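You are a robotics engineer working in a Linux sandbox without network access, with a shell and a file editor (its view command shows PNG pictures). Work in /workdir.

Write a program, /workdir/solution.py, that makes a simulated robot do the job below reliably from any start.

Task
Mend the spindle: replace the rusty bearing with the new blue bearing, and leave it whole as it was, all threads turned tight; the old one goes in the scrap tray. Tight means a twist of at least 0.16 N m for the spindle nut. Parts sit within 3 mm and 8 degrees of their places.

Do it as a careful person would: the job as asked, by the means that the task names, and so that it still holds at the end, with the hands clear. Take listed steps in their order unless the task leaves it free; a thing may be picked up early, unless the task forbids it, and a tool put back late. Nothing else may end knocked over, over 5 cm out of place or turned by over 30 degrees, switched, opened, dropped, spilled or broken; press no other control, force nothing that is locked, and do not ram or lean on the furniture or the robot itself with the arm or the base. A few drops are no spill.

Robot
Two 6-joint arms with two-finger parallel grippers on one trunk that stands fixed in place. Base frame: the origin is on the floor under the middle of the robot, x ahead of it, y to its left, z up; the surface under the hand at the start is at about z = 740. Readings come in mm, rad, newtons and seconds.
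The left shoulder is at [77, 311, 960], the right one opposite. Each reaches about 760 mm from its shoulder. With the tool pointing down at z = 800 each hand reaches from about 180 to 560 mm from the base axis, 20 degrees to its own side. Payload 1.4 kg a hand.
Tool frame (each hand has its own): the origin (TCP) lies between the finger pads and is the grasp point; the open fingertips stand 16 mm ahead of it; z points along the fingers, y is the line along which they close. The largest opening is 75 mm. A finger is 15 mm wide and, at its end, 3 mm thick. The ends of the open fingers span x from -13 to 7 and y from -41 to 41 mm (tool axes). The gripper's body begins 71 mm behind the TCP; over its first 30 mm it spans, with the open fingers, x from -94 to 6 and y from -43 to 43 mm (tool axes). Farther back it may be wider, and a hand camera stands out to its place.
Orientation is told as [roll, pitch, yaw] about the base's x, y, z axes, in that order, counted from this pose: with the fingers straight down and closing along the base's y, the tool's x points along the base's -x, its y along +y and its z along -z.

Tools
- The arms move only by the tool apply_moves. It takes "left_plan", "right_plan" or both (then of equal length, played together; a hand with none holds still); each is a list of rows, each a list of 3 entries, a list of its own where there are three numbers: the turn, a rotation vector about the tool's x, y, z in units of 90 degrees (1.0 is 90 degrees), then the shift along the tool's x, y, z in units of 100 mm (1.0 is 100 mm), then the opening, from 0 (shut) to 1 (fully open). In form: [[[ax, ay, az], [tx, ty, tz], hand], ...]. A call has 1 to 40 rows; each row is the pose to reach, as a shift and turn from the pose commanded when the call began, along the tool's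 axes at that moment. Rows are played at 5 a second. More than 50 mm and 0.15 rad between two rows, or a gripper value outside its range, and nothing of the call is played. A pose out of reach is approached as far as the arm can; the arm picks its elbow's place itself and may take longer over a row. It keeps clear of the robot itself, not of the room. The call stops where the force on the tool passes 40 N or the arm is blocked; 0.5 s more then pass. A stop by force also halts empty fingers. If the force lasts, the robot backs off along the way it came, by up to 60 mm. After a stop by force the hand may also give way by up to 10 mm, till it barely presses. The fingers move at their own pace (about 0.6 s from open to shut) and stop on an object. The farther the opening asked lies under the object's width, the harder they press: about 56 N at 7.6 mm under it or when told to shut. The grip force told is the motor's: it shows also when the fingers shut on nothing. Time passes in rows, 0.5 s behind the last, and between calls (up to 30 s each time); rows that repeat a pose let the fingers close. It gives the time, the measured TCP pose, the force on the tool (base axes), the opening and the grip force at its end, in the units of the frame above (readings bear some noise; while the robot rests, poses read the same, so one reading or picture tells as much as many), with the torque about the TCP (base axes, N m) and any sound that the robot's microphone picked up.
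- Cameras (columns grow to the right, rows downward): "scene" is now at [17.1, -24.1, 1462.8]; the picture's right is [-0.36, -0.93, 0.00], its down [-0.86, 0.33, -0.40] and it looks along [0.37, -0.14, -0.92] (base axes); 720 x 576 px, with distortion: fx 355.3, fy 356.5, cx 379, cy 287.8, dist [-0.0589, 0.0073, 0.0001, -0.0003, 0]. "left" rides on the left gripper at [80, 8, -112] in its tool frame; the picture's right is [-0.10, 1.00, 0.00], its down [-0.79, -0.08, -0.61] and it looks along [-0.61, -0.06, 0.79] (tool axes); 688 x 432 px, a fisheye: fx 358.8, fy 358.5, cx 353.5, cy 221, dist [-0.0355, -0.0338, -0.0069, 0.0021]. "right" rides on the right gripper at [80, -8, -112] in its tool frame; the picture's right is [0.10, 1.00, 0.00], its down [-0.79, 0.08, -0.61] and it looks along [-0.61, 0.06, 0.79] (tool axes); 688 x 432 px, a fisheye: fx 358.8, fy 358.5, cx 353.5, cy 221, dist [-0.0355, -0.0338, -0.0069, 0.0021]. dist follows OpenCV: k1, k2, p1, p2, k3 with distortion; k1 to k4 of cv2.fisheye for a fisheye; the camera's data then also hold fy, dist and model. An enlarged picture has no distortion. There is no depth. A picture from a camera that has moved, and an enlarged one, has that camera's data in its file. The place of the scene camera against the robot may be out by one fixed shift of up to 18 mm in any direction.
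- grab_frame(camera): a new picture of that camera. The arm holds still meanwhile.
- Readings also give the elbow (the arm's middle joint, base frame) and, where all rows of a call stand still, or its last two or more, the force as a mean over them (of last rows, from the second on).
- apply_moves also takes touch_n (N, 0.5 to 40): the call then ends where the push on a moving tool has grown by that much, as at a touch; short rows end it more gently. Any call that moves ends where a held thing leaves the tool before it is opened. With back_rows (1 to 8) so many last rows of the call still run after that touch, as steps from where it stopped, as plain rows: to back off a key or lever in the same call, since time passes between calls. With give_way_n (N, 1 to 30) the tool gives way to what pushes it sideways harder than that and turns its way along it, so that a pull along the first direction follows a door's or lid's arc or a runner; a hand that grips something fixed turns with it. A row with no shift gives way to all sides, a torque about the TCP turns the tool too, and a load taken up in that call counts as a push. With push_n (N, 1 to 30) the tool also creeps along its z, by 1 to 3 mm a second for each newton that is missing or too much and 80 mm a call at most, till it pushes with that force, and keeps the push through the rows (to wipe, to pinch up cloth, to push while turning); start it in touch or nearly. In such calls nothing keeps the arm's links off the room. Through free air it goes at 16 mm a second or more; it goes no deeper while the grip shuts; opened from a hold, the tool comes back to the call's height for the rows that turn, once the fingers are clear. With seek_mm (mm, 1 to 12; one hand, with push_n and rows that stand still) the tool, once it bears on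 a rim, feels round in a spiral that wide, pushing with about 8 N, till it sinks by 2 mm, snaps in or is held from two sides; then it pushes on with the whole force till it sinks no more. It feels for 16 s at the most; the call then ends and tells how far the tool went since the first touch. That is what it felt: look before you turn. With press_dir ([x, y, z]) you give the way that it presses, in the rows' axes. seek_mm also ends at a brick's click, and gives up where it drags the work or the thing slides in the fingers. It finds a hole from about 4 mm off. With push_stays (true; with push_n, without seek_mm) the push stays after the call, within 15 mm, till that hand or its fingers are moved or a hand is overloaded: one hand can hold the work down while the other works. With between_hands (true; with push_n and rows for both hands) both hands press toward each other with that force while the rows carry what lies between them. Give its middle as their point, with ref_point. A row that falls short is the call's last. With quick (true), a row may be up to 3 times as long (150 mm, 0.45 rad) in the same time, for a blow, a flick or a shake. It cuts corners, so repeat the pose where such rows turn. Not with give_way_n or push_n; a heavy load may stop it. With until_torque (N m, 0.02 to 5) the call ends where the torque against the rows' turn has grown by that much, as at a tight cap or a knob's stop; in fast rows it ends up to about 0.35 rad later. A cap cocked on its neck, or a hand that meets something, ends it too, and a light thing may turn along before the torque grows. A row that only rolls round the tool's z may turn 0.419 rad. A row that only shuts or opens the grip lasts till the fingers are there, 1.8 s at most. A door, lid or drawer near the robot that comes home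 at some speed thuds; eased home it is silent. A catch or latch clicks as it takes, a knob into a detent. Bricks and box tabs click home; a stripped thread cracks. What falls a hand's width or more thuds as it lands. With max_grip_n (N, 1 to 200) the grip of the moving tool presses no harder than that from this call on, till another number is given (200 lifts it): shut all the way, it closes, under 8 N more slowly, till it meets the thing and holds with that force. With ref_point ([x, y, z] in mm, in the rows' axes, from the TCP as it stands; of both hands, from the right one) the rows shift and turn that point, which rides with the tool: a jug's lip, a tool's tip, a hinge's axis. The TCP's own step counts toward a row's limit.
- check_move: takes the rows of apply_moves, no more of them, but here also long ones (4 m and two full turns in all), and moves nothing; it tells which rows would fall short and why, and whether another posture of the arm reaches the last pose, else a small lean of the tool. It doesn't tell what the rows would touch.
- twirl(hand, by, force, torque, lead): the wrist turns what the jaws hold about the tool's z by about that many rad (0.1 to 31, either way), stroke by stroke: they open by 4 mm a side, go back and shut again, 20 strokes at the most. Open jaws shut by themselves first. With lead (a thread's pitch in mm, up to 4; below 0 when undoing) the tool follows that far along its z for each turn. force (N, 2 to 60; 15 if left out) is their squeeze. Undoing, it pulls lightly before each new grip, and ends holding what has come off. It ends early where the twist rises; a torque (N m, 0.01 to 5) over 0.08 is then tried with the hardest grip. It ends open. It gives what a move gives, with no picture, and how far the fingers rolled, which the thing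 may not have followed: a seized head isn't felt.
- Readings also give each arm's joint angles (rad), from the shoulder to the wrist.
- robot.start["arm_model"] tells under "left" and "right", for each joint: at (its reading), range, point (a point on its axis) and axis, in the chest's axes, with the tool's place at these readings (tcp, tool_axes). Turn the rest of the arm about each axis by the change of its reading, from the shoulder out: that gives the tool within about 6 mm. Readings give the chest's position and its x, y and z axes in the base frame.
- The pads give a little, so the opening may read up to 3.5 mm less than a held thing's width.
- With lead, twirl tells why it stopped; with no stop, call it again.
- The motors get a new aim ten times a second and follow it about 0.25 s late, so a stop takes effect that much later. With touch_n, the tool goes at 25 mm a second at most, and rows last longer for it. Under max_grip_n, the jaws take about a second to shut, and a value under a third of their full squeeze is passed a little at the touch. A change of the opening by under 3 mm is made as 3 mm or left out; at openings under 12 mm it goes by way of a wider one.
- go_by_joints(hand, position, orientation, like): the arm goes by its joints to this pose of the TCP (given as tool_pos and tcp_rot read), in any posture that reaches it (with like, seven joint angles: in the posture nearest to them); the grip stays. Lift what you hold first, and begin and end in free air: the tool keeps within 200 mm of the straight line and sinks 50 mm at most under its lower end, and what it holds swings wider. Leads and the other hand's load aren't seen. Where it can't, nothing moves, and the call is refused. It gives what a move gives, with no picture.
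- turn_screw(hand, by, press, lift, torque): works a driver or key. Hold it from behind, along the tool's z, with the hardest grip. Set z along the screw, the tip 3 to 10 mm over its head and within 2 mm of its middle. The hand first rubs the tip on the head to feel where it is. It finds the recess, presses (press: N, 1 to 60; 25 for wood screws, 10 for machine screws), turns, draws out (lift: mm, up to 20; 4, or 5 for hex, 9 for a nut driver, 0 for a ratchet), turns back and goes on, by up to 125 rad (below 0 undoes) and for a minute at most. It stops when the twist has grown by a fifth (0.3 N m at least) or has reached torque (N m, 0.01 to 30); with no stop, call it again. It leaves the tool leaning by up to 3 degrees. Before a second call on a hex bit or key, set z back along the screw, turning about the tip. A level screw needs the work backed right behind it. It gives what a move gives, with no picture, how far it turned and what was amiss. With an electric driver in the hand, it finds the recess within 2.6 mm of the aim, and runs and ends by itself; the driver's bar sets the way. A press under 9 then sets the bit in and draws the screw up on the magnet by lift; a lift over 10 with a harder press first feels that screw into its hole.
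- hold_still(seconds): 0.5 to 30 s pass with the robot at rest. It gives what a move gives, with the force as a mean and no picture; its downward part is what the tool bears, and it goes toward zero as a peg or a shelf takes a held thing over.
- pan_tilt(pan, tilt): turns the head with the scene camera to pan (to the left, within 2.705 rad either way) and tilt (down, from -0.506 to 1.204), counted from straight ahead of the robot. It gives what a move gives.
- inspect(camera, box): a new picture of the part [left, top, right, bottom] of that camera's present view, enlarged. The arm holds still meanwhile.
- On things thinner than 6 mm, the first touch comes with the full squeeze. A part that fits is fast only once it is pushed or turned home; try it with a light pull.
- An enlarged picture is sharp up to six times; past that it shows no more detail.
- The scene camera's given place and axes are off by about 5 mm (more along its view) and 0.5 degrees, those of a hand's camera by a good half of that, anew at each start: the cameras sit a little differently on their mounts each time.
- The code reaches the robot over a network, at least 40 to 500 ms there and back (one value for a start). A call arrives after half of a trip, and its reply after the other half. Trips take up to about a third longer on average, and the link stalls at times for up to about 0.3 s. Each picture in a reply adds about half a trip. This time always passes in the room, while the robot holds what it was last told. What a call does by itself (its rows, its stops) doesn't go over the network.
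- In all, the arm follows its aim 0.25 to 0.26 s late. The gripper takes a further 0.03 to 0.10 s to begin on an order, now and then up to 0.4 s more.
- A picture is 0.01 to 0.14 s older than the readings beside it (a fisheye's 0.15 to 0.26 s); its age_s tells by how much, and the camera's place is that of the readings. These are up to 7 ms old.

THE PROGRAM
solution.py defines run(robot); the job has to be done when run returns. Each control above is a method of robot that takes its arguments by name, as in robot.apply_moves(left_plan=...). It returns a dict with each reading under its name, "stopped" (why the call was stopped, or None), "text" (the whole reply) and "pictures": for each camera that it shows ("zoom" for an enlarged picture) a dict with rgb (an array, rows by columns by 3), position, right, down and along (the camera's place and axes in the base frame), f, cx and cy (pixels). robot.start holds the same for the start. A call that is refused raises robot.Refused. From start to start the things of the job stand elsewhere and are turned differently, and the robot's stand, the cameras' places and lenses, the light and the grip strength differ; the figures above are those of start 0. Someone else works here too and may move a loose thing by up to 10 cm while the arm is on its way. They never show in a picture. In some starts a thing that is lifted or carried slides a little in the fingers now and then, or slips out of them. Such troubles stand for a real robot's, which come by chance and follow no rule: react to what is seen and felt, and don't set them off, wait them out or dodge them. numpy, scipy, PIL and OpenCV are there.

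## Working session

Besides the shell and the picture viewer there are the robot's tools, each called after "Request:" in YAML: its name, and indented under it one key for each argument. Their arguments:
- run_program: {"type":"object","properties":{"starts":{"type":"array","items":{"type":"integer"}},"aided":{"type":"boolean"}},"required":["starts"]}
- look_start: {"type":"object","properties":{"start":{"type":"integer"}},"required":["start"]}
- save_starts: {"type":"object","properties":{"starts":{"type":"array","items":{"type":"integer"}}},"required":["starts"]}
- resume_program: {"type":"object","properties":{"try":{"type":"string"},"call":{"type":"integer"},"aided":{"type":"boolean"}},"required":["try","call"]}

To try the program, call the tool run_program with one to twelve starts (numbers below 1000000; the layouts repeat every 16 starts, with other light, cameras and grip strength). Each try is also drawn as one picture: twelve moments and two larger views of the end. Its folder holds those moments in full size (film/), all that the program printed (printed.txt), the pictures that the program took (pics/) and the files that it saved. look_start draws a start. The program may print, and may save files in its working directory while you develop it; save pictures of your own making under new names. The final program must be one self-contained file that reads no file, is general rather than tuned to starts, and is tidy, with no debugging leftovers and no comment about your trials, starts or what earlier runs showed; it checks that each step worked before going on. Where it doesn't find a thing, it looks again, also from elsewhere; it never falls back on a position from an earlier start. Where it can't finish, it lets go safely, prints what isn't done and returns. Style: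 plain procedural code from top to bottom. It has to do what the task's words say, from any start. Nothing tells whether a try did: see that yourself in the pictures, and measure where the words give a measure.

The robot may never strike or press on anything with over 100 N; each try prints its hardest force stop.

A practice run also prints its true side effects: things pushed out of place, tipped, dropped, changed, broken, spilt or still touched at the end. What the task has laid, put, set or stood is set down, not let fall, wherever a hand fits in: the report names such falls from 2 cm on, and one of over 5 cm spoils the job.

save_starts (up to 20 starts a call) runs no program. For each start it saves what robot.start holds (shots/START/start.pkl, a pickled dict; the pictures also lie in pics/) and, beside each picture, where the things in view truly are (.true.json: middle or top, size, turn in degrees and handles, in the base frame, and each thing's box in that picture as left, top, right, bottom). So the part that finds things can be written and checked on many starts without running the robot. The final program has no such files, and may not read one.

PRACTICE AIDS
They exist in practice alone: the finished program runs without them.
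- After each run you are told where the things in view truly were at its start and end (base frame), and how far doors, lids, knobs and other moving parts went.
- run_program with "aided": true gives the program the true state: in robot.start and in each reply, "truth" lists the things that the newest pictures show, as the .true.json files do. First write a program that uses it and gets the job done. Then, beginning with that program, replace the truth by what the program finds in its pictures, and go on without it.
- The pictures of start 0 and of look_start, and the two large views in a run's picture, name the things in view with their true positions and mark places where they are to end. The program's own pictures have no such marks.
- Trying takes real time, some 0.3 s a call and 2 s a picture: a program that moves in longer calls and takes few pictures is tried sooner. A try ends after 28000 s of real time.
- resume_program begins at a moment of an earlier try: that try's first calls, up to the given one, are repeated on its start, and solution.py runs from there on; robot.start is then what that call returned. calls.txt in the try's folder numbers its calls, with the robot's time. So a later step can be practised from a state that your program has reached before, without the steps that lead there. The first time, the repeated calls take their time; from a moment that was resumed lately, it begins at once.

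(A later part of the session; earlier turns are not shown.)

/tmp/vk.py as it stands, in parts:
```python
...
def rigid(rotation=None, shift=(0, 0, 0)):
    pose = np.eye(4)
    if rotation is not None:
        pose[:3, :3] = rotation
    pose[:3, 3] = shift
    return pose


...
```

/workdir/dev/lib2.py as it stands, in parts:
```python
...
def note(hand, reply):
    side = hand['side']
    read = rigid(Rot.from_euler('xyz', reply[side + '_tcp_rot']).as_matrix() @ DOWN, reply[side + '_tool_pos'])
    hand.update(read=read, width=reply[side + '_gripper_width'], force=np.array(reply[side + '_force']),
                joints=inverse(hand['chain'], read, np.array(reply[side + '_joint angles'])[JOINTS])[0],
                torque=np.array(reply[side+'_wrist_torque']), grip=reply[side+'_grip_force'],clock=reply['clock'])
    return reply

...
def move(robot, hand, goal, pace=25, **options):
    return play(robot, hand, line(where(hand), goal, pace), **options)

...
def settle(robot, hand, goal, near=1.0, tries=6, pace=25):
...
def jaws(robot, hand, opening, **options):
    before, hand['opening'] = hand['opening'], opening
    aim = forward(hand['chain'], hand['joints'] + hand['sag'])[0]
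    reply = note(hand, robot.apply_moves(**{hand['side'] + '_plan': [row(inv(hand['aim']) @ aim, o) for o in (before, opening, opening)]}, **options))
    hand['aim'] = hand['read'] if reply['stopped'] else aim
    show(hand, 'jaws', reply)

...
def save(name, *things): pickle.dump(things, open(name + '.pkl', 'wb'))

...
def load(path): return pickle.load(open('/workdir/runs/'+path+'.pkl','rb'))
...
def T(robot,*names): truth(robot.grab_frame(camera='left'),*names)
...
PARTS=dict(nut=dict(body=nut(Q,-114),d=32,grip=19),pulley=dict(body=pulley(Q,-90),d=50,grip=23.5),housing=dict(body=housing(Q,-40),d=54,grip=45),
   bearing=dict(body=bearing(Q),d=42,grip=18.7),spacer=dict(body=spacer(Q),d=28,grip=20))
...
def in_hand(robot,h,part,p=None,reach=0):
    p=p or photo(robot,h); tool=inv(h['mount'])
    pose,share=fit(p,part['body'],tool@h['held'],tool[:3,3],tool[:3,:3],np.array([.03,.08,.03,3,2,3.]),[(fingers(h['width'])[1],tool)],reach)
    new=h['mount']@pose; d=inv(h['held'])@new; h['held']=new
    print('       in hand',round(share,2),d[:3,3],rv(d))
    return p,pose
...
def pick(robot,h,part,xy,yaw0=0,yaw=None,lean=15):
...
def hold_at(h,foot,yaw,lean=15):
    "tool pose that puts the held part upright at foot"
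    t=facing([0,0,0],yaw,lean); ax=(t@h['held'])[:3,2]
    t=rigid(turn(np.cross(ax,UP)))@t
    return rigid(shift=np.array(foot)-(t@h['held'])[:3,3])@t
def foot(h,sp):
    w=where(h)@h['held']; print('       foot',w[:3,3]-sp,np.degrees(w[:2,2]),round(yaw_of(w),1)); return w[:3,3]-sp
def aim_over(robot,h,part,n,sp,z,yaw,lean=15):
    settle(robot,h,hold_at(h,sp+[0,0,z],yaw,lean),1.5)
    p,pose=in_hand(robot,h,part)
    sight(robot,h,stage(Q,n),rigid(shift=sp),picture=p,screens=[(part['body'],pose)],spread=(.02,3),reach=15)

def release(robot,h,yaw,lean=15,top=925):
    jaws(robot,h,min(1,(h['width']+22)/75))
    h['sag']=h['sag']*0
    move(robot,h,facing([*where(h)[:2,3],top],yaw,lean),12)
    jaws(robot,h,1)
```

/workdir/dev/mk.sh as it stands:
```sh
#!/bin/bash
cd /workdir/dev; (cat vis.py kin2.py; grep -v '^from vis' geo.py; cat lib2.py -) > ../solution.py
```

```bash
cd /workdir; cut -c1-150 runs/018_start8/printed.txt
```

```text
 555.8 settle  [433.6 149.1 888.2] [  0.5 -15.6 -21.9] F [ 0.  1. -1.] T [ 0.04 -0.02 -0.01] w 40.7 34.7 [3.0, 1.9, 1.8, 1.2][ -0. -16.   1.   7.  -7.
 559.9 settle  [434.1 148.6 856.3] [  0.5 -15.9 -21.9] F [-2.  1. -2.] T [-0.03 -0.03  0.01] w 40.7 35.4 [0.8][ -0. -17.   2.   7.  -8.   5.]
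       foot [ 0.68  0.08 96.43] [ 0.   -0.09] 19.0
 565.2 move    [434.2 147.2 801.6] [  0.2 -15.9 -22.3] F [-2.  1.  0.] T [ 0.03 -0.01 -0.01] w 40.7 35.7 
       foot [ 0.74 -1.33 41.74] [0.1  0.12] 18.6
 566.7 jaws    [434.2 147.  801.9] [  0.2 -16.  -22.3] F [-2.  1. -1.] T [0.   0.   0.01] w 62.5 0.0 
 569.6 move    [438.5 145.3 921.1] [  0.2 -15.2 -22.3] F [-1.  0. -2.] T [-0.02 -0.06 -0.06] w 62.5 0.1 
 571.1 jaws    [439.9 144.4 920.6] [  0.2 -15.5 -22.5] F [-2.  1. -0.] T [ 0.    0.05 -0.01] w 74.7 0.0 
 572.0 move    [443.3 143.9 926.9] [  0.1 -15.6 -22.2] F [-6.  2. -2.] T [-0.02 -0.07 -0.02] w 74.7 0.0 
 574.8 move    [517.7 362.7 926.4] [  0.6 -15.8   7.5] F [-7. -0. -1.] T [ 0.02 -0.09 -0.02] w 74.7 0.2 
 576.5 move    [518.7 362.3 801.3] [  0.2 -15.    7.8] F [-7. -1.  1.] T [ 0.05 -0.04 -0.04] w 74.7 0.0 
       locate 0.81 [515.29 361.16 739.43] [ 0.18  0.13 -0.  ]
 586.6 settle  [516.4 360.8 764.8] [  0.1 -15.3   7.8] F [-4. -1. -1.] T [-0.02 -0.04  0.03] w 74.7 0.1 [5.9, 1.9, 1.2][ -3. -14.  16.   1.  -5.   1.]
       locate 0.66 [515.79 360.53 739.94] [ 0.18 -0.04 -0.03]
 596.4 settle  [515.2 360.3 759.8] [  0.2 -15.    7.7] F [-2.  1. -0.] T [0.   0.03 0.01] w 74.7 0.0 [1.4, 1.4, 0.7][ -3. -13.  14.   1.  -5.   1.]
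 599.1 jaws    [515.4 360.4 759.9] [  0.2 -15.    7.7] F [-1. -1.  0.] T [-0.01  0.02 -0.01] w 26.6 35.5 
 601.4 move    [514.5 359.5 933.7] [ -0.2 -14.9   7.7] F [ 1.  0. -1.] T [ 0.07 -0.09  0.05] w 26.6 35.5 
       in hand 0.74 [-0.4  -0.04  0.3 ] [ 0.09 -0.12  0.  ]
 604.6 move    [427.3 152.7 918.2] [  0.3 -14.4 -22.2] F [ 7. -2.  1.] T [-0.03  0.06 -0.06] w 26.6 35.4 
 617.0 settle  [429.3 150.7 893.8] [ -0.1 -14.8 -21.9] F [ 1. -1. -0.] T [ 0.01 -0.02  0.  ] w 26.6 35.7 [1.5, 2.2, 3.0, 1.0][  0. -15.  -3.  11.  -6.
       in hand 0.81 [0.   0.04 0.01] [ 0.12 -0.    0.  ]
       sight 0.75 chg [-0.08  0.04  0.11] [ 0.02  0.94 -0.26] left [-0.    0.05 -0.01] at [ -0.71   1.62 153.53] err [10. -8.  6. 27. 32. 16.] [ 7.9 -
 620.7 settle  [429.8 149.2 890.7] [ -0.2 -14.9 -22.1] F [ 0.  1. -1.] T [ 0.    0.02 -0.02] w 26.6 36.0 [1.1][ -0. -15.  -2.  10.  -6.   7.]
 631.0 settle  [429.3 150.2 856.1] [ -0.2 -14.5 -21.9] F [ 2. -1.  0.] T [-0.02  0.09  0.01] w 26.6 35.4 [2.2, 1.8, 0.7][ -0. -18.   5.   7.  -6.   5.
       foot [-0.66  0.18 96.57] [ 0.29 -0.15] -29.7
 635.9 move    [430.6 149.8 813.1] [ -0.2 -15.  -22. ] F [-1.  1.  1.] T [ 0.02 -0.01  0.03] w 26.6 35.5 
       foot [ 0.82 -0.25 53.51] [-0.18  0.05] -29.8
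 637.4 jaws    [430.8 150.  813.5] [ -0.2 -15.  -21.9] F [-1.  0. -0.] T [0.01 0.   0.02] w 48.5 0.1 
 640.1 move    [433.5 148.4 919.1] [  0.7 -15.1 -22.6] F [-1.  0. -3.] T [-0.04 -0.06  0.05] w 48.5 0.1 
 641.6 jaws    [434.8 147.3 918.6] [  0.7 -15.4 -22.6] F [-3.  0. -0.] T [-0.02  0.03 -0.03] w 74.4 0.0 
 642.6 move    [437.9 146.5 927.7] [  0.4 -15.5 -22.4] F [-9.  3. -2.] T [ 0.05 -0.08 -0.04] w 74.4 0.1 
 645.1 move    [340.6 342.3 929.2] [  0.2 -15.4   8.1] F [ 2. -1. -0.] T [ 0.06 -0.11  0.1 ] w 74.4 0.0 
 647.0 move    [340.3 343.  801.4] [  0.1 -15.2   8.5] F [ 1. -0.  2.] T [ 0.05  0.07 -0.02] w 74.4 0.1 
       locate 0.74 [337.04 342.43 738.14] [ 0.11  0.26 -0.  ]
 654.0 settle  [337.9 342.5 761.9] [  0.1 -15.1   8.6] F [-1.  0. -0.] T [ 0.   -0.03  0.06] w 74.4 0.0 [5.1, 1.0][ -5. -17.   9.  11.  -3.  -0.]
       locate 0.79 [337.4  342.42 738.44] [ 0.23  0.37 -0.02]
 660.7 settle  [337.8 342.7 757.9] [  0.1 -15.2   8.6] F [ 0. -1. -1.] T [-0.01  0.02  0.01] w 74.4 0.0 [1.5, 0.7][ -5. -17.   8.  11.  -4.   0.]
 663.0 jaws    [337.8 342.6 758. ] [  0.1 -15.2   8.6] F [ 1.  1. -0.] T [-0.01  0.04  0.04] w 41.1 35.8 
 665.0 move    [338.5 343.8 845.3] [ -0.1 -15.9   8.6] F [ 2.  1. -0.] T [-0.03  0.01 -0.03] w 0.0 0.0 stopped in row 4 (left hand): the held thing le
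       in hand 0.06 [-1.18  0.87 -0.93] [ 0.24 -0.64 -0.  ]
 668.3 move    [426.5 152.3 921.8] [ -0.7 -14.6 -21.6] F [-7.  3. -2.] T [ 0.01 -0.05  0.02] w 0.0 0.0 
 680.9 settle  [430.6 149.5 895.1] [ -0.4 -14.9 -22. ] F [-2.  0. -1.] T [-0.02 -0.06 -0.02] w 0.0 0.1 [4.5, 2.2, 2.5, 1.2][ 1. -4. -1. -2.  1.  1.]
       in hand 0.04 [-0.46 -0.32 -0.3 ] [0.03 0.03 0.01]
       sight 0.76 chg [-0.12 -0.27 -0.04] [-0.46 -0.07  0.37] left [-0.07  0.02 -0.01] at [  0.2   -0.57 155.47] err [10. -9.  6. 26. 31. 16.] [ 7.2 -
 684.7 settle  [432.5 148.3 890.6] [ -0.3 -15.2 -21.9] F [-0. -1. -1.] T [-0.01  0.02  0.01] w 0.0 0.0 [0.9][ 1. -3. -1.  1.  0.  1.]
 707.4 settle  [432.4 148.2 878.2] [ -0.3 -16.5 -22. ] F [-2.  1. 15.] T [ 0.09  0.14 -0.01] w 0.0 0.0 [13.0, 12.6, 12.7, 12.7, 12.7, 12.5][  1.  23. 
       foot [  1.2   -0.58 117.55] [-1.49  0.53] -30.8
 712.1 move    [432.5 148.7 876.9] [ -0.4 -17.2 -22. ] F [-7.  3. 26.] T [ 0.16  0.15 -0.02] w 0.0 0.1 
       foot [  1.53  -0.24 116.22] [-2.13  0.92] -30.8
 713.7 jaws    [429.7 142.9 880.4] [ -1.9 -17.3 -22.3] F [-1. -3.  7.] T [0.14 0.03 0.03] w 21.8 0.1 
 715.2 move    [430.2 142.9 924.9] [  0.1 -15.2 -22. ] F [-4.  2. -0.] T [-0.07 -0.08 -0.06] w 21.8 0.0 
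 716.9 jaws    [430.2 143.4 925. ] [ -0.1 -15.2 -21.9] F [-0.  0.  1.] T [-0.04  0.05 -0.01] w 75.1 0.0 
       truth blue bearing [430.0, 150.0, 788.0] 22.0 0 [42.0, 42.0, 12.0] [782.0, 794.0]
       truth bearing spacer [430.0, 150.0, 806.0] -96.0 0 [28.0, 28.0, 24.0] [794.0, 818.0]
       truth blue bearing [331.0, 348.0, 746.0] -57.0 0 [42.0, 42.0, 12.0] [740.0, 752.0]
       truth rusty bearing [399.0, 452.0, 746.0] -44.0 0 [42.0, 42.0, 12.0] [740.0, 752.0]
 718.1 move    [429.3 142.6 928.4] [ -0.2 -14.9 -22.8] F [-3.  1. -2.] T [-0.02 -0.11  0.  ] w 75.1 0.1 
 720.9 move    [435.  369.7 929.3] [ -0.1 -14.6  10.2] F [-0.  0. -1.] T [ 0.   -0.02  0.03] w 75.1 0.1 
 722.4 move    [433.3 368.2 830.9] [  0.1 -14.8  10.5] F [1. 1. 2.] T [-0.02  0.07 -0.08] w 75.1 0.0 
       locate 0.79 [435.21 368.13 738.96] [ 0.39  0.23 -0.  ]
 726.2 settle  [434.5 368.6 790.4] [  0.1 -14.9  10.2] F [-2.  0.  0.] T [ 0.    0.05 -0.04] w 75.1 0.0 [0.9][ 0.  1. -0. -1. -0.  2.]
       locate 0.86 [435.38 368.55 739.14] [0.35 0.22 0.01]
 739.1 settle  [435.4 368.4 782.5] [  0.  -15.   10.2] F [ 0. -0.  0.] T [-0.02 -0.02  0.  ] w 75.1 0.1 [1.1, 1.8, 1.8, 1.0][-0. -3. -1. -1. -0.  2.]
 741.2 jaws    [435.4 368.4 782.4] [  0.  -15.   10.2] F [-3. -0.  0.] T [0.02 0.02 0.02] w 53.3 35.5 
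 743.3 move    [430.9 368.4 930.9] [  0.  -14.5  10.5] F [ 0. -0. -5.] T [ 0.01 -0.09  0.01] w 53.3 35.2 
       in hand 0.78 [-0.24  0.18  0.39] [-0.07  0.01  0.  ]
 746.7 move    [427.8 150.7 920.7] [ -0.5 -14.8 -22. ] F [-9.  4. -3.] T [-0.08 -0.1   0.02] w 53.3 35.0 
 752.9 settle  [430.6 149.8 915.1] [ -0.4 -15.2 -21.9] F [ 1. -1. -1.] T [ 0.   -0.01  0.  ] w 53.3 35.3 [2.8, 0.8][ 1. -7. -5. -1.  0. -1.]
       in hand 0.82 [ 0.01  0.01 -0.01] [ 0.01  0.01 -0.  ]
       sight 0.64 chg [ 0.01 -0.08 -0.04] [-0.19 -0.09 -0.54] left [-0.02 -0.   -0.04] at [  0.45  -0.34 174.64] err [10. -9.  6. 26. 32. 16.] [ 7.  -
--- offset [0, 0]
 761.1 settle  [430.1 150.3 878.9] [ -0.3 -15.  -22.1] F [ 1. -1. -2.] T [-0.02 -0.06 -0.06] w 53.3 34.9 [1.1, 0.8][  1. -11.  -2.  -3.   1.   2.]
       foot [-0.18  0.38 95.93] [ 0.27 -0.07] -32.4
 765.2 move    [428.5 150.7 863.4] [ -0.5 -15.1 -22.1] F [-1.  1. -2.] T [ 0.01 -0.05  0.01] w 53.3 35.1 
       foot [-1.67  0.66 80.42] [0.21 0.07] -32.5
 770.5 move    [429.6 150.2 818.9] [ -0.3 -15.3 -21.9] F [-3.  1. -1.] T [ 0.01 -0.05  0.02] w 53.3 35.3 
       foot [-0.38  0.19 35.9 ] [-0.05  0.06] -32.2
       in hand 0.76 [ 0.14 -0.06  0.05] [-0.03 -0.27  0.  ]
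       truth spindle housing [430.0, 151.0, 804.0] -89.0 0 [54.0, 54.0, 55.0] [776.0, 832.0]
--- offset [1.5, 0]
 782.5 settle  [432.5 150.5 879.4] [ -0.2 -15.  -22.1] F [-4.  0. -2.] T [ 0.   -0.04  0.  ] w 53.3 35.5 [2.5, 1.4, 1.0][  0. -10.  -7.  -1.   2.   2.
       foot [ 2.39  0.52 96.5 ] [-0.05 -0.04] -32.4
 786.6 move    [432.2 150.3 865. ] [ -0.1 -15.1 -22. ] F [ 6. -1.  0.] T [ 0.04  0.06 -0.07] w 53.3 34.7 
       foot [ 2.21  0.33 82.02] [-0.13 -0.07] -32.3
 792.0 move    [431.  149.7 818.6] [ -0.6 -14.8 -21.9] F [-2.  1. -1.] T [-0.04  0.    0.02] w 53.3 34.9 
       foot [ 0.68 -0.47 35.61] [0.3  0.23] -32.3
       in hand 0.77 [-0.16 -0.09  0.  ] [-0.13  0.23 -0.  ]
       truth spindle housing [431.0, 150.0, 804.0] -89.0 1 [54.0, 54.0, 55.0] [776.0, 832.0]
--- offset [-1.5, 0]
 801.0 settle  [428.1 149.3 880.5] [ -0.2 -15.2 -21.9] F [-3.  0. -3.] T [-0.05 -0.04  0.02] w 53.3 35.1 [1.4, 0.9][  0. -12.  -4.  -6.   2.   0.]
       foot [-2.03 -0.73 97.54] [0.03 0.01] -32.2
 805.1 move    [429.9 150.  864.1] [ -0.1 -15.6 -21.7] F [ 0.  0. -1.] T [0.   0.03 0.05] w 53.3 34.4 
       foot [ 0.04 -0.03 81.14] [-0.38  0.06] -32.0
 810.4 move    [430.  149.8 819.6] [ -0.2 -15.7 -22.2] F [ 6. -2. -2.] T [0.01 0.12 0.  ] w 53.3 34.9 
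       foot [ 0.25 -0.32 36.62] [-0.43  0.22] -32.5
       in hand 0.77 [-0.1  -0.02  0.02] [-0.03  0.14 -0.  ]
       truth spindle housing [430.0, 151.0, 804.0] -89.0 0 [54.0, 54.0, 55.0] [777.0, 832.0]
--- offset [0, 2]
 816.3 settle  [429.8 152.5 879.1] [ -0.1 -15.4 -22.1] F [-0.  0. -1.] T [-0.02  0.03  0.01] w 53.3 35.4 [0.8][  0. -12.  -6.  -5.   2.   1.]
       foot [-0.33  2.57 96.15] [-0.01 -0.06] -32.4
 820.4 move    [432.5 152.8 865.4] [ -0.2 -15.9 -21.8] F [-0.  0. -1.] T [-0.02  0.01  0.03] w 53.3 35.3 
       foot [ 2.74  2.67 82.52] [-0.45  0.24] -32.1
 825.7 move    [433.3 151.1 834.3] [ -0.5 -16.5 -21.6] F [-0.  1.  7.] T [-0.02  0.16  0.01] w 53.3 35.2 
       foot [ 3.93  0.55 51.4 ] [-0.93  0.73] -32.0
       in hand 0.78 [-1.68 -0.77  0.19] [-1.19  2.75  0.02]
       truth spindle housing [433.0, 152.0, 821.0] -88.0 2 [54.0, 54.0, 55.0] [792.0, 849.0]
--- offset [0, -3]
 831.0 settle  [429.5 146.8 879.9] [  0.7 -18.4 -22.1] F [ 0.  1. -2.] T [-0.01  0.05 -0.04] w 53.3 35.4 [0.5][ -0. -11.  -8.  -3.   1.  -0.]
       foot [-0.13 -3.24 97.18] [-0.19 -0.05] -32.1
 835.1 move    [429.3 147.8 864. ] [  0.5 -18.3 -22.3] F [-2.  0. -2.] T [-0.01  0.01 -0.01] w 53.3 34.5 
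       foot [-0.44 -2.4  81.2 ] [0.02 0.11] -32.3
 840.4 move    [429.9 148.1 818.3] [  0.7 -18.1 -22.2] F [-2.  0. -2.] T [0.   0.03 0.06] w 53.3 34.8 
       foot [ 0.1  -1.88 35.55] [ 0.08 -0.16] -32.2
       in hand 0.75 [-0.07 -0.01  0.01] [-0.01  0.07  0.  ]
       truth spindle housing [430.0, 149.0, 804.0] -88.0 0 [54.0, 54.0, 55.0] [776.0, 831.0]
--- offset [3, 0]
 852.5 settle  [432.6 150.4 880.4] [  0.5 -18.4 -22.2] F [-0.  0. -2.] T [-0.02  0.   -0.01] w 53.3 34.1 [1.4, 1.6, 0.6][ -0. -10.  -7.  -4.   1.  -0.
       foot [ 2.86  0.24 97.68] [-0.    0.13] -32.2
 856.6 move    [431.9 150.1 863.6] [  0.6 -18.3 -22.1] F [-4.  1. -3.] T [ 0.    0.   -0.03] w 53.3 34.1 
       foot [ 2.1   0.04 80.83] [ 0.05 -0.01] -32.1
 862.0 move    [437.6 148.6 835. ] [  0.4 -19.9 -22.1] F [-3.  1.  6.] T [0.09 0.15 0.01] w 53.3 34.0 
       foot [ 8.87 -2.03 52.25] [-1.38  0.72] -32.2
       in hand 0.77 [-1.69 -0.27  0.08] [-0.21  1.58  0.01]
       truth spindle housing [438.0, 149.0, 822.0] -86.0 0 [54.0, 54.0, 55.0] [794.0, 849.0]
--- offset [-3, 0]
 867.3 settle  [427.3 150.5 879.9] [  0.6 -19.7 -22.2] F [-3.  1. -3.] T [-0.02 -0.04 -0.04] w 53.3 33.6 [0.7][  0. -11.  -5.  -7.   1.   0.]
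       foot [-3.06  0.7  97.25] [ 0.23 -0.14] -32.2
 871.5 move    [427.9 150.2 863.1] [  0.5 -20.  -22.2] F [-3.  2. -2.] T [ 0.01 -0.01  0.02] w 53.3 33.1 
       foot [-2.3   0.38 80.45] [-0.03 -0.03] -32.2
 876.8 move    [430.  149.5 818.7] [  0.5 -20.3 -22.3] F [ 2. -2. -2.] T [ 0.02  0.09 -0.01] w 53.3 34.5 
       foot [ 0.02 -0.42 36.03] [-0.34  0.11] -32.3
       in hand 0.75 [ 0.07  0.04 -0.04] [ 0.03 -0.02 -0.  ]
       truth spindle housing [429.0, 150.0, 804.0] -86.0 0 [54.0, 54.0, 55.0] [777.0, 832.0]
--- offset [0, 0]
 882.7 settle  [430.1 150.1 879. ] [  0.4 -19.9 -22.3] F [-3.  1. -2.] T [-0.01  0.02 -0.03] w 53.3 34.5 [0.5][  1. -11.  -6.  -6.   2.   1.]
       foot [-0.1   0.16 96.28] [0.06 0.08] -32.4
 886.8 move    [432.7 150.  864.8] [  0.7 -20.3 -22.2] F [-3.  0. -1.] T [-0.01 -0.02  0.01] w 53.3 34.1 
       foot [ 2.82  0.08 82.1 ] [-0.41 -0.01] -32.1
 892.1 move    [430.6 149.4 819.5] [  0.4 -20.1 -22.2] F [ 2. -1. -1.] T [0.   0.02 0.03] w 53.3 34.6 
       foot [ 0.51 -0.6  36.8 ] [-0.15  0.17] -32.3
       in hand 0.75 [-0.02 -0.04  0.02] [-0.03  0.01  0.  ]
       truth spindle housing [430.0, 150.0, 805.0] -86.0 0 [54.0, 54.0, 55.0] [777.0, 833.0]
 894.4 jaws    [430.5 149.1 819.6] [  0.4 -20.1 -22.2] F [ 0.  0. -0.] T [0.02 0.05 0.02] w 75.1 0.0 
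 896.9 move    [431.8 149.7 925.6] [ -0.1 -15.2 -21.9] F [-3.  0. -1.] T [-0.01 -0.07  0.07] w 75.1 0.1 
 898.2 jaws    [431.7 149.3 925.7] [ -0.2 -15.3 -22. ] F [ 1. -1. -0.] T [ 0.02 -0.01  0.  ] w 75.1 0.0 
 899.1 move    [430.9 148.4 929.3] [ -0.1 -14.9 -22.1] F [-8.  4. -3.] T [-0.09 -0.09 -0.07] w 75.1 0.0 
 901.0 move    [455.6 279.4 929.5] [ -0.1 -14.6  -3.5] F [-7. -1. -1.] T [ 0.03 -0.08 -0.03] w 75.1 0.1 
 902.7 move    [458.  278.7 810.8] [  0.2 -14.5  -3.2] F [-1. -0.  2.] T [-0.02  0.06 -0.02] w 75.1 0.1 
       locate 0.77 [457.01 278.67 738.69] [ 0.32  0.04 19.04]
 906.6 settle  [456.3 279.8 767.7] [ -0.1 -14.8  -3.1] F [-3. -0. -0.] T [ 0.   -0.01  0.02] w 75.1 0.1 [1.4][ 1. -1.  0. -1.  1.  2.]
       locate 0.79 [457.28 279.15 738.74] [ 0.37  0.09 19.23]
 910.2 settle  [458.  279.2 761.4] [  0.2 -14.9  -3.1] F [0. 0. 1.] T [0.01 0.03 0.  ] w 75.1 0.1 [0.9][ 1. -3.  2. -2. -0.  2.]
 912.3 jaws    [458.1 279.2 761.5] [  0.2 -14.9  -3.1] F [-2.  0.  0.] T [-0.01 -0.01  0.01] w 48.8 35.7 
 914.4 move    [456.6 279.8 929.2] [  0.1 -14.5  -3.1] F [-1.  1. -3.] T [ 0.01 -0.1  -0.01] w 48.8 35.5 
       in hand 0.75 [ 0.26 -0.04  0.23] [-0.1  -0.08 -0.  ]
 916.8 move    [429.3 148.6 911.9] [ -0.6 -14.4 -21.7] F [-5.  3. -2.] T [ 0.    0.01 -0.07] w 48.8 35.9 
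 926.0 settle  [430.  149.5 895.1] [ -0.2 -15.  -22.1] F [ 0.  1. -0.] T [ 0.04 -0.03 -0.01] w 48.8 35.6 [2.0, 2.9, 0.5][  4. -10.  -2.  -3.   3.   4.
       in hand 0.75 [-0.02  0.03  0.03] [ 0.02 -0.02 -0.05]
       sight 0.48 chg [-0.4  -0.86  0.16] [-0.89  2.17 -0.45] left [-0.19  0.17 -0.13] at [ -0.67   1.54 154.78] err [  8. -12.  10.  17.  32.  16.] [
       foot [ -0.88   1.64 132.34] [-0.45  0.22] 0.2
```

```bash
cd /workdir/dev; grep -n " 665.0 s" ../runs/018_start8/calls.txt; ./mk.sh <<'E'
def run(robot):
    h,sp,b=load('015_start8/a'); note(h,robot.start); h['aim']=h['read']; h['sag']=np.zeros(6); place=rigid(shift=sp)
    jaws(robot,h,1)
    part=PARTS['bearing']
    pick(robot,h,part,(331,348))
    if h['width']<20: return
    move(robot,h,hold_at(h,sp+[0,0,160],b))
    aim_over(robot,h,part,2,sp,135,b)
    settle(robot,h,hold_at(h,sp+[0,0,97],b),1.2,pace=6); foot(h,sp)
    move(robot,h,hold_at(h,sp+[0,0,78-5],b),5,wobble=True); foot(h,sp)
    release(robot,h,b)
    part=PARTS['housing']
    pick(robot,h,part,(435,369))
    if h['width']<20: return
    move(robot,h,hold_at(h,sp+[0,0,140],b))
    aim_over(robot,h,part,3,sp,133,b)
    for d in ([0,0],[1.5,0],[-1.5,0],[0,1.5],[0,-1.5],[2.5,0],[0,0]):
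        print('--- offset',d)
        settle(robot,h,hold_at(h,sp+[*d,96],b),1.0,pace=6); foot(h,sp)
        move(robot,h,hold_at(h,sp+[*d,82],b),3,wobble=True); z=foot(h,sp)[2]
        if z<86:
            move(robot,h,hold_at(h,sp+[*d,35],b),4,wobble=True); foot(h,sp)
        in_hand(robot,h,part); T(robot,'housing')
    release(robot,h,b)
    part=PARTS['pulley']
    pick(robot,h,part,(457,279),19,yaw=b+19)
    if h['width']<20: return
    move(robot,h,hold_at(h,sp+[0,0,150],b))
    aim_over(robot,h,part,4,sp,133,b); foot(h,sp)
    for d,a in (([0,0],0),([1.5,0],0),([-1.5,0],0),([0,1.5],0),([0,0],5),([0,0],-8),([0,0],0)):
        print('--- offset',d,a)
        settle(robot,h,hold_at(h,sp+[0,0,130],b+a),1.5,pace=6)
        settle(robot,h,hold_at(h,sp+[*d,116],b+a),1.0,pace=4); foot(h,sp)
        move(robot,h,hold_at(h,sp+[*d,104],b+a),3,wobble=True); z=foot(h,sp)[2]
        if z<108:
            move(robot,h,hold_at(h,sp+[*d,85],b+a),4,wobble=True); foot(h,sp)
        in_hand(robot,h,part); T(robot,'pulley')
    release(robot,h,b)
    part=PARTS['nut']
    pick(robot,h,part,(377,259))
    if h['width']<20: return
    move(robot,h,hold_at(h,sp+[0,0,150],b,11))
    aim_over(robot,h,part,5,sp,140,b,11); foot(h,sp)
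    save('a',h,sp,b)
E
```

```text
381:381 665.0 s apply_moves
```

```bash
cd /workdir; ls; ls dev; wc -l dev/*.py solution.py; cat dev/mk.sh; cat dev/lib2.py
```

```text
dev
pics
runs
shots
solution.py
start0
base0.py
bundle.py
cam.py
dbg.py
geo.py
kin.py
kin2.py
lib1.py
lib2.py
mk.sh
vis.py
   20 dev/base0.py
   53 dev/bundle.py
   34 dev/cam.py
   27 dev/dbg.py
   45 dev/geo.py
   38 dev/kin.py
   41 dev/kin2.py
  145 dev/lib1.py
  225 dev/lib2.py
  217 dev/vis.py
  571 solution.py
 1416 total
#!/bin/bash
cd /workdir/dev; (cat vis.py kin2.py; grep -v '^from vis' geo.py; cat lib2.py -) > ../solution.py

import pickle, time, os
np.set_printoptions(precision=2, suppress=True, linewidth=170)
DOWN = np.diag([-1.0, 1.0, -1.0])
UP = np.array([0, 0, 1.0])
inv = np.linalg.inv
def rv(T): return np.degrees(Rot.from_matrix(T[:3,:3]).as_rotvec())

def facing(point, yaw, lean):
    return rigid(Rot.from_euler('xyz', [0, -lean, yaw], degrees=True).as_matrix() @ DOWN, point)

def raised(pose, height):
    return rigid(shift=UP * height) @ pose

def fingers(width):
    lines, hulls = [], []
    for s in (-1, 1):
        def at(x, y, z):
            return x, s * (width / 2 + y), z
        lines += [(at(-10.2, -0.2, 8), at(-43.4, 1.8, -29)), (at(5, 0.3, 16), at(-2, 0.3, 16)),
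                  (at(6, 0.3, 16), at(6, 2, 16)), (at(7, 3.2, 12), at(7, 7.6, -12.4)),
                  (at(7, 7.6, -12.4), at(7.3, 21.9, -47))]
        for corners in ([(7, 0, 16.5), (-6, 0, 16.5), (7, 3.5, 16.5), (-6, 3.5, 16.5), (8, 0, -12), (-30, 0, -12), (8, 8.5, -12), (-30, 8.5, -12)],
                        [(8, 0, -12), (-30, 0, -12), (8, 8.5, -12), (-30, 8.5, -12), (9, 1, -72), (-80, 1, -72), (9, 32, -72), (-80, 32, -72)]):
            hulls.append(ConvexHull([at(*c) for c in corners]).equations)
    hulls.append(ConvexHull([(x, y, z) for x in (-94, 9) for y in (-70, 70) for z in (-60, -100)]).equations)
    return shape(lines=lines), shape(hulls=hulls)

def new_hand(robot, side):
    rot = [-28.44,-31.36,91.76] if side == 'left' else [-30.57,-27.72,81.09]
    given = rigid(turn(np.radians(rot)), [80, 8 if side == 'left' else -8, -112])
    hand = {'side': side, 'opening': 1.0, 'chain': arm_chain(robot.start, side), 'given': given, 'mount': given,
            'error': np.zeros(9), 'sag': np.zeros(6), 'doubt': np.diag([0.01, 0.01, 0.01, 0.02, 0.03, 0.04, 5, 5, 5]) ** 2}
    note(hand, robot.start)
    hand['aim'] = hand['read']
    return hand

def note(hand, reply):
    side = hand['side']
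    read = rigid(Rot.from_euler('xyz', reply[side + '_tcp_rot']).as_matrix() @ DOWN, reply[side + '_tool_pos'])
    hand.update(read=read, width=reply[side + '_gripper_width'], force=np.array(reply[side + '_force']),
                joints=inverse(hand['chain'], read, np.array(reply[side + '_joint angles'])[JOINTS])[0],
                torque=np.array(reply[side+'_wrist_torque']), grip=reply[side+'_grip_force'],clock=reply['clock'])
    return reply

def where(hand):
    return rigid(shift=hand['error'][6:]) @ forward(hand['chain'], hand['joints'] + hand['error'][:6])[0]

def joints_for(hand, pose, joints):
    offsets, shift = hand['error'][:6], hand['error'][6:]
    joints, short = inverse(hand['chain'], rigid(shift=-shift) @ pose, joints + offsets)
    return joints - offsets, short

def learn(hand, pose):
    slope = np.hstack([forward(hand['chain'], hand['joints'] + hand['error'][:6])[1], np.eye(6)[:, 3:]])
    doubt = hand['doubt'] + np.diag([0.0015] * 6 + [0.5] * 3) ** 2
    gain = doubt @ slope.T @ inv(slope @ doubt @ slope.T + np.diag([0.002] * 3 + [0.2] * 3) ** 2)
    for _ in range(1):
        hand['error'] = hand['error'] + gain @ difference(pose, where(hand))
    hand['doubt'] = doubt - gain @ slope @ doubt

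def row(change, opening):
    return [list(Rot.from_matrix(change[:3, :3]).as_rotvec() / (np.pi / 2)), list(change[:3, 3] / 100), opening]

def show(hand, tag, reply=None):
    w=where(hand); e=Rot.from_matrix(w[:3,:3]@DOWN).as_euler('xyz',degrees=True)
    print(f"{hand['clock']:6.1f} {tag:7s}", w[:3,3].round(1), e.round(1), 'F', hand['force'].round(0), 'T', hand['torque'], 'w', hand['width'], hand['grip'], ((reply or {}).get('stopped') or '')[:90])

FRICTION = np.array([4, 11.5, 8.5, 5.5, 7.5, 6.5]) / 1000

WOBBLE = np.outer([2, -2, 1.7, -1.7, 1.4, -1.4, 1.1, -1.1, 0.8, -0.8, 0], FRICTION * (1, 1, -1, -1, 1, 1))

def play(robot, hand, poses, wobble=False, quiet=False, rest=0, **options):
    chain, joints = hand['chain'], hand['joints']
    lead = np.clip(inverse(chain, hand['aim'], joints)[0] - joints - hand['sag'], -FRICTION, FRICTION)
    aims = []
    for pose in poses:
        target = joints_for(hand, pose, joints)[0]
        lead = np.clip(lead + 8 * (target - joints), -FRICTION, FRICTION)
        joints = target
        aims.append(joints + lead)
    if wobble:
        aims = aims[:-1] + [joints] + list(joints + WOBBLE)
    aims = [forward(chain, aim + hand['sag'])[0] for aim in aims]
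    while aims:
        batch, aims = aims[:40], aims[40:]
        rows = [row(inv(hand['aim']) @ aim, hand['opening']) for aim in batch]
        reply = note(hand, robot.apply_moves(**{hand['side'] + '_plan': rows + rows[-1:] * rest}, **options))
        hand['aim'] = hand['read'] if reply['stopped'] else batch[-1]
        if reply['stopped']: break
    if not quiet: show(hand, 'move', reply)
    return reply

def line(start, goal, pace=25):
    gap = difference(goal, start)
    count = int(max(1, np.ceil(np.linalg.norm(gap[3:]) / pace), np.ceil(np.linalg.norm(gap[:3]) / 0.1)))
    return [rigid(turn(gap[:3] * k / count) @ start[:3, :3], start[:3, 3] + gap[3:] * k / count) for k in range(1, count + 1)]

def move(robot, hand, goal, pace=25, **options):
    return play(robot, hand, line(where(hand), goal, pace), **options)

def off(hand, goal):
    return np.linalg.norm(difference(goal, where(hand)) * (60, 60, 30, 1, 1, 0.6))

def settle(robot, hand, goal, near=1.0, tries=6, pace=25):
    L=[]
    for n in range(tries):
        if move(robot, hand, goal, pace, wobble=True, quiet=True)['stopped']:
            L.append('stopped'); break
        gap = joints_for(hand, goal, hand['joints'])[0] - hand['joints']
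        hand['sag'] = np.clip(hand['sag'] + (0.8 if off(hand, goal) > 2.5 else 0.4) * gap, -2 * FRICTION, 2 * FRICTION)
        L.append(round(float(off(hand, goal)),1))
        if off(hand, goal) < near * (1 + 0.15 * n):
            break
    show(hand, f'settle', {'stopped':str(L)+str((hand['sag']*1000).round(0))})

def jaws(robot, hand, opening, **options):
    before, hand['opening'] = hand['opening'], opening
    aim = forward(hand['chain'], hand['joints'] + hand['sag'])[0]
    reply = note(hand, robot.apply_moves(**{hand['side'] + '_plan': [row(inv(hand['aim']) @ aim, o) for o in (before, opening, opening)]}, **options))
    hand['aim'] = hand['read'] if reply['stopped'] else aim
    show(hand, 'jaws', reply)

def photo(robot, hand, box=(210, 0, 490, 280)):
    picture = dict(robot.inspect(camera=hand['side'], box=list(box))['pictures']['zoom'])
    return picture

def calibrate(robot, hand):
    before = hand['read']
    picture = photo(robot, hand, (210, 100, 490, 380))
    print('given', (inv(before) @ camera_pose(picture))[:3,3], rv(inv(before) @ camera_pose(picture)))
    prior = inv(hand['given'])
    pose, share = fit(picture, fingers(hand['width'])[0], prior, np.zeros(3), prior[:3, :3], np.array([0.004] * 3 + [3] * 3), reach=30)
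    hand['mount'] = inv(pose)
    print('mount', round(share, 2), hand['mount'][:3, 3])

def sight(robot, hand, body, place, reach=0, picture=None, spread=(0.06,8), screens=()):
    picture = picture or photo(robot, hand)
    eye = inv(where(hand) @ hand['mount'])
    tool = inv(hand['mount'])
    pose, share = fit(picture, body, eye @ place, tool[:3, 3], eye[:3, :3], np.repeat(spread, 3), [(fingers(hand['width'])[1], tool), *screens], reach)
    old = where(hand)
    seen = place @ inv(pose) @ tool
    learn(hand, seen)
    new = where(hand)
    print('       sight', round(share, 2), 'chg', rv(seen@inv(old)), seen[:3,3]-old[:3,3], 'left', (seen[:3,3]-new[:3,3]), 'at', new[:3,3]-place[:3,3], 'err', (hand['error'][:6]*1000).round(0), hand['error'][6:].round(1))
    LOG.append(dict(read=hand['read'],true=seen,share=share,joints=hand['joints'],aim=hand['aim'],cam=place@inv(pose)))
    return picture

def snap(robot, hand, tag, box=(210, 0, 490, 280)):
    p = photo(robot, hand, box)
    keep(hand, p, tag)
    return p
def keep(hand, p, tag):
    p = {k:v for k,v in p.items() if k!='gradients'}
    save('v_'+tag, p, where(hand) @ hand['mount'], hand['mount'], hand['width'])

LOG=[]
def truth(r, *names):
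    for t in r.get('truth', []):
        if 'centre' in t and (not names or any(n in t['name'] for n in names)): print('       truth', t['name'], t['centre'], t['yaw'], t['tilt'], t['size'], t['foot_top_z'])
def save(name, *things): pickle.dump(things, open(name + '.pkl', 'wb'))

def arc(start, centre, angle, rise=0):
    count = int(np.ceil(abs(np.radians(angle)) / 0.115))
    return [about(centre, UP * np.radians(angle) * k / count, UP * rise * k / count) @ start for k in range(1, count + 1)]
def load(path): return pickle.load(open('/workdir/runs/'+path+'.pkl','rb'))
def bearing_of(p): return np.degrees(np.arctan2(p[1]-300,p[0]-60))
def T(robot,*names): truth(robot.grab_frame(camera='left'),*names)
def stow(robot,h,site,height,lean,top):
    y=bearing_of(site)
    move(robot,h,facing([*where(h)[:2,3],top],bearing_of(where(h)[:2,3]),lean))
    move(robot,h,facing([*site,top],y,lean))
    settle(robot,h,facing([*site,740+height+12],y,lean),1.5)
    move(robot,h,facing([*site,740+height-6],y,lean),3,touch_n=6)
    jaws(robot,h,min(1,(h['width']+20)/75))
    move(robot,h,raised(where(h),60))
    jaws(robot,h,1)

PARTS=dict(nut=dict(body=nut(Q,-114),d=32,grip=19),pulley=dict(body=pulley(Q,-90),d=50,grip=23.5),housing=dict(body=housing(Q,-40),d=54,grip=45),
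   bearing=dict(body=bearing(Q),d=42,grip=18.7),spacer=dict(body=spacer(Q),d=28,grip=20))
def locate(robot,h,part,guess,reach,spread=(0.02,15)):
    p=photo(robot,h); cam=where(h)@h['mount']; eye=inv(cam)
    prior=eye@guess
    pose,share=fit(p,part['body'],prior,prior[:3,3],eye[:3,:3],np.array([spread[0]]*2+[0.15]+[spread[1]]*2+[4]),[(fingers(h['width'])[1],inv(h['mount']))],reach)
    w=cam@pose; print('       locate',round(share,2),w[:3,3],rv(w))
    return w
def in_hand(robot,h,part,p=None,reach=0):
    p=p or photo(robot,h); tool=inv(h['mount'])
    pose,share=fit(p,part['body'],tool@h['held'],tool[:3,3],tool[:3,:3],np.array([.03,.08,.03,3,2,3.]),[(fingers(h['width'])[1],tool)],reach)
    new=h['mount']@pose; d=inv(h['held'])@new; h['held']=new
    print('       in hand',round(share,2),d[:3,3],rv(d))
    return p,pose
def yaw_of(T): return np.degrees(np.arctan2(T[1,0],T[0,0]))
def pick(robot,h,part,xy,yaw0=0,yaw=None,lean=15):
    y=bearing_of(xy) if yaw is None else yaw
    move(robot,h,facing([*where(h)[:2,3],930],bearing_of(where(h)[:2,3]),lean))
    move(robot,h,facing([*xy,930],y,lean))
    move(robot,h,facing([*xy,740+part['grip']+45],y,lean))
    w=locate(robot,h,part,rigid(turn(UP*np.radians(yaw0)),[*xy,740]),60)
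    settle(robot,h,facing(w[:3,3]+UP*(part['grip']+6),y,lean),1.5)
    w=locate(robot,h,part,w,0,(0.02,3))
    settle(robot,h,facing(w[:3,3]+UP*part['grip'],y,lean))
    h['held']=inv(where(h))@w
    h['held'][1,3]=0
    jaws(robot,h,0,max_grip_n=40)
    move(robot,h,facing([*w[:2,3],935],y,lean))
    in_hand(robot,h,part,reach=20)
def hold_at(h,foot,yaw,lean=15):
    "tool pose that puts the held part upright at foot"
    t=facing([0,0,0],yaw,lean); ax=(t@h['held'])[:3,2]
    t=rigid(turn(np.cross(ax,UP)))@t
    return rigid(shift=np.array(foot)-(t@h['held'])[:3,3])@t
def foot(h,sp):
    w=where(h)@h['held']; print('       foot',w[:3,3]-sp,np.degrees(w[:2,2]),round(yaw_of(w),1)); return w[:3,3]-sp
def aim_over(robot,h,part,n,sp,z,yaw,lean=15):
    settle(robot,h,hold_at(h,sp+[0,0,z],yaw,lean),1.5)
    p,pose=in_hand(robot,h,part)
    sight(robot,h,stage(Q,n),rigid(shift=sp),picture=p,screens=[(part['body'],pose)],spread=(.02,3),reach=15)

def release(robot,h,yaw,lean=15,top=925):
    jaws(robot,h,min(1,(h['width']+22)/75))
    h['sag']=h['sag']*0
    move(robot,h,facing([*where(h)[:2,3],top],yaw,lean),12)
    jaws(robot,h,1)
```

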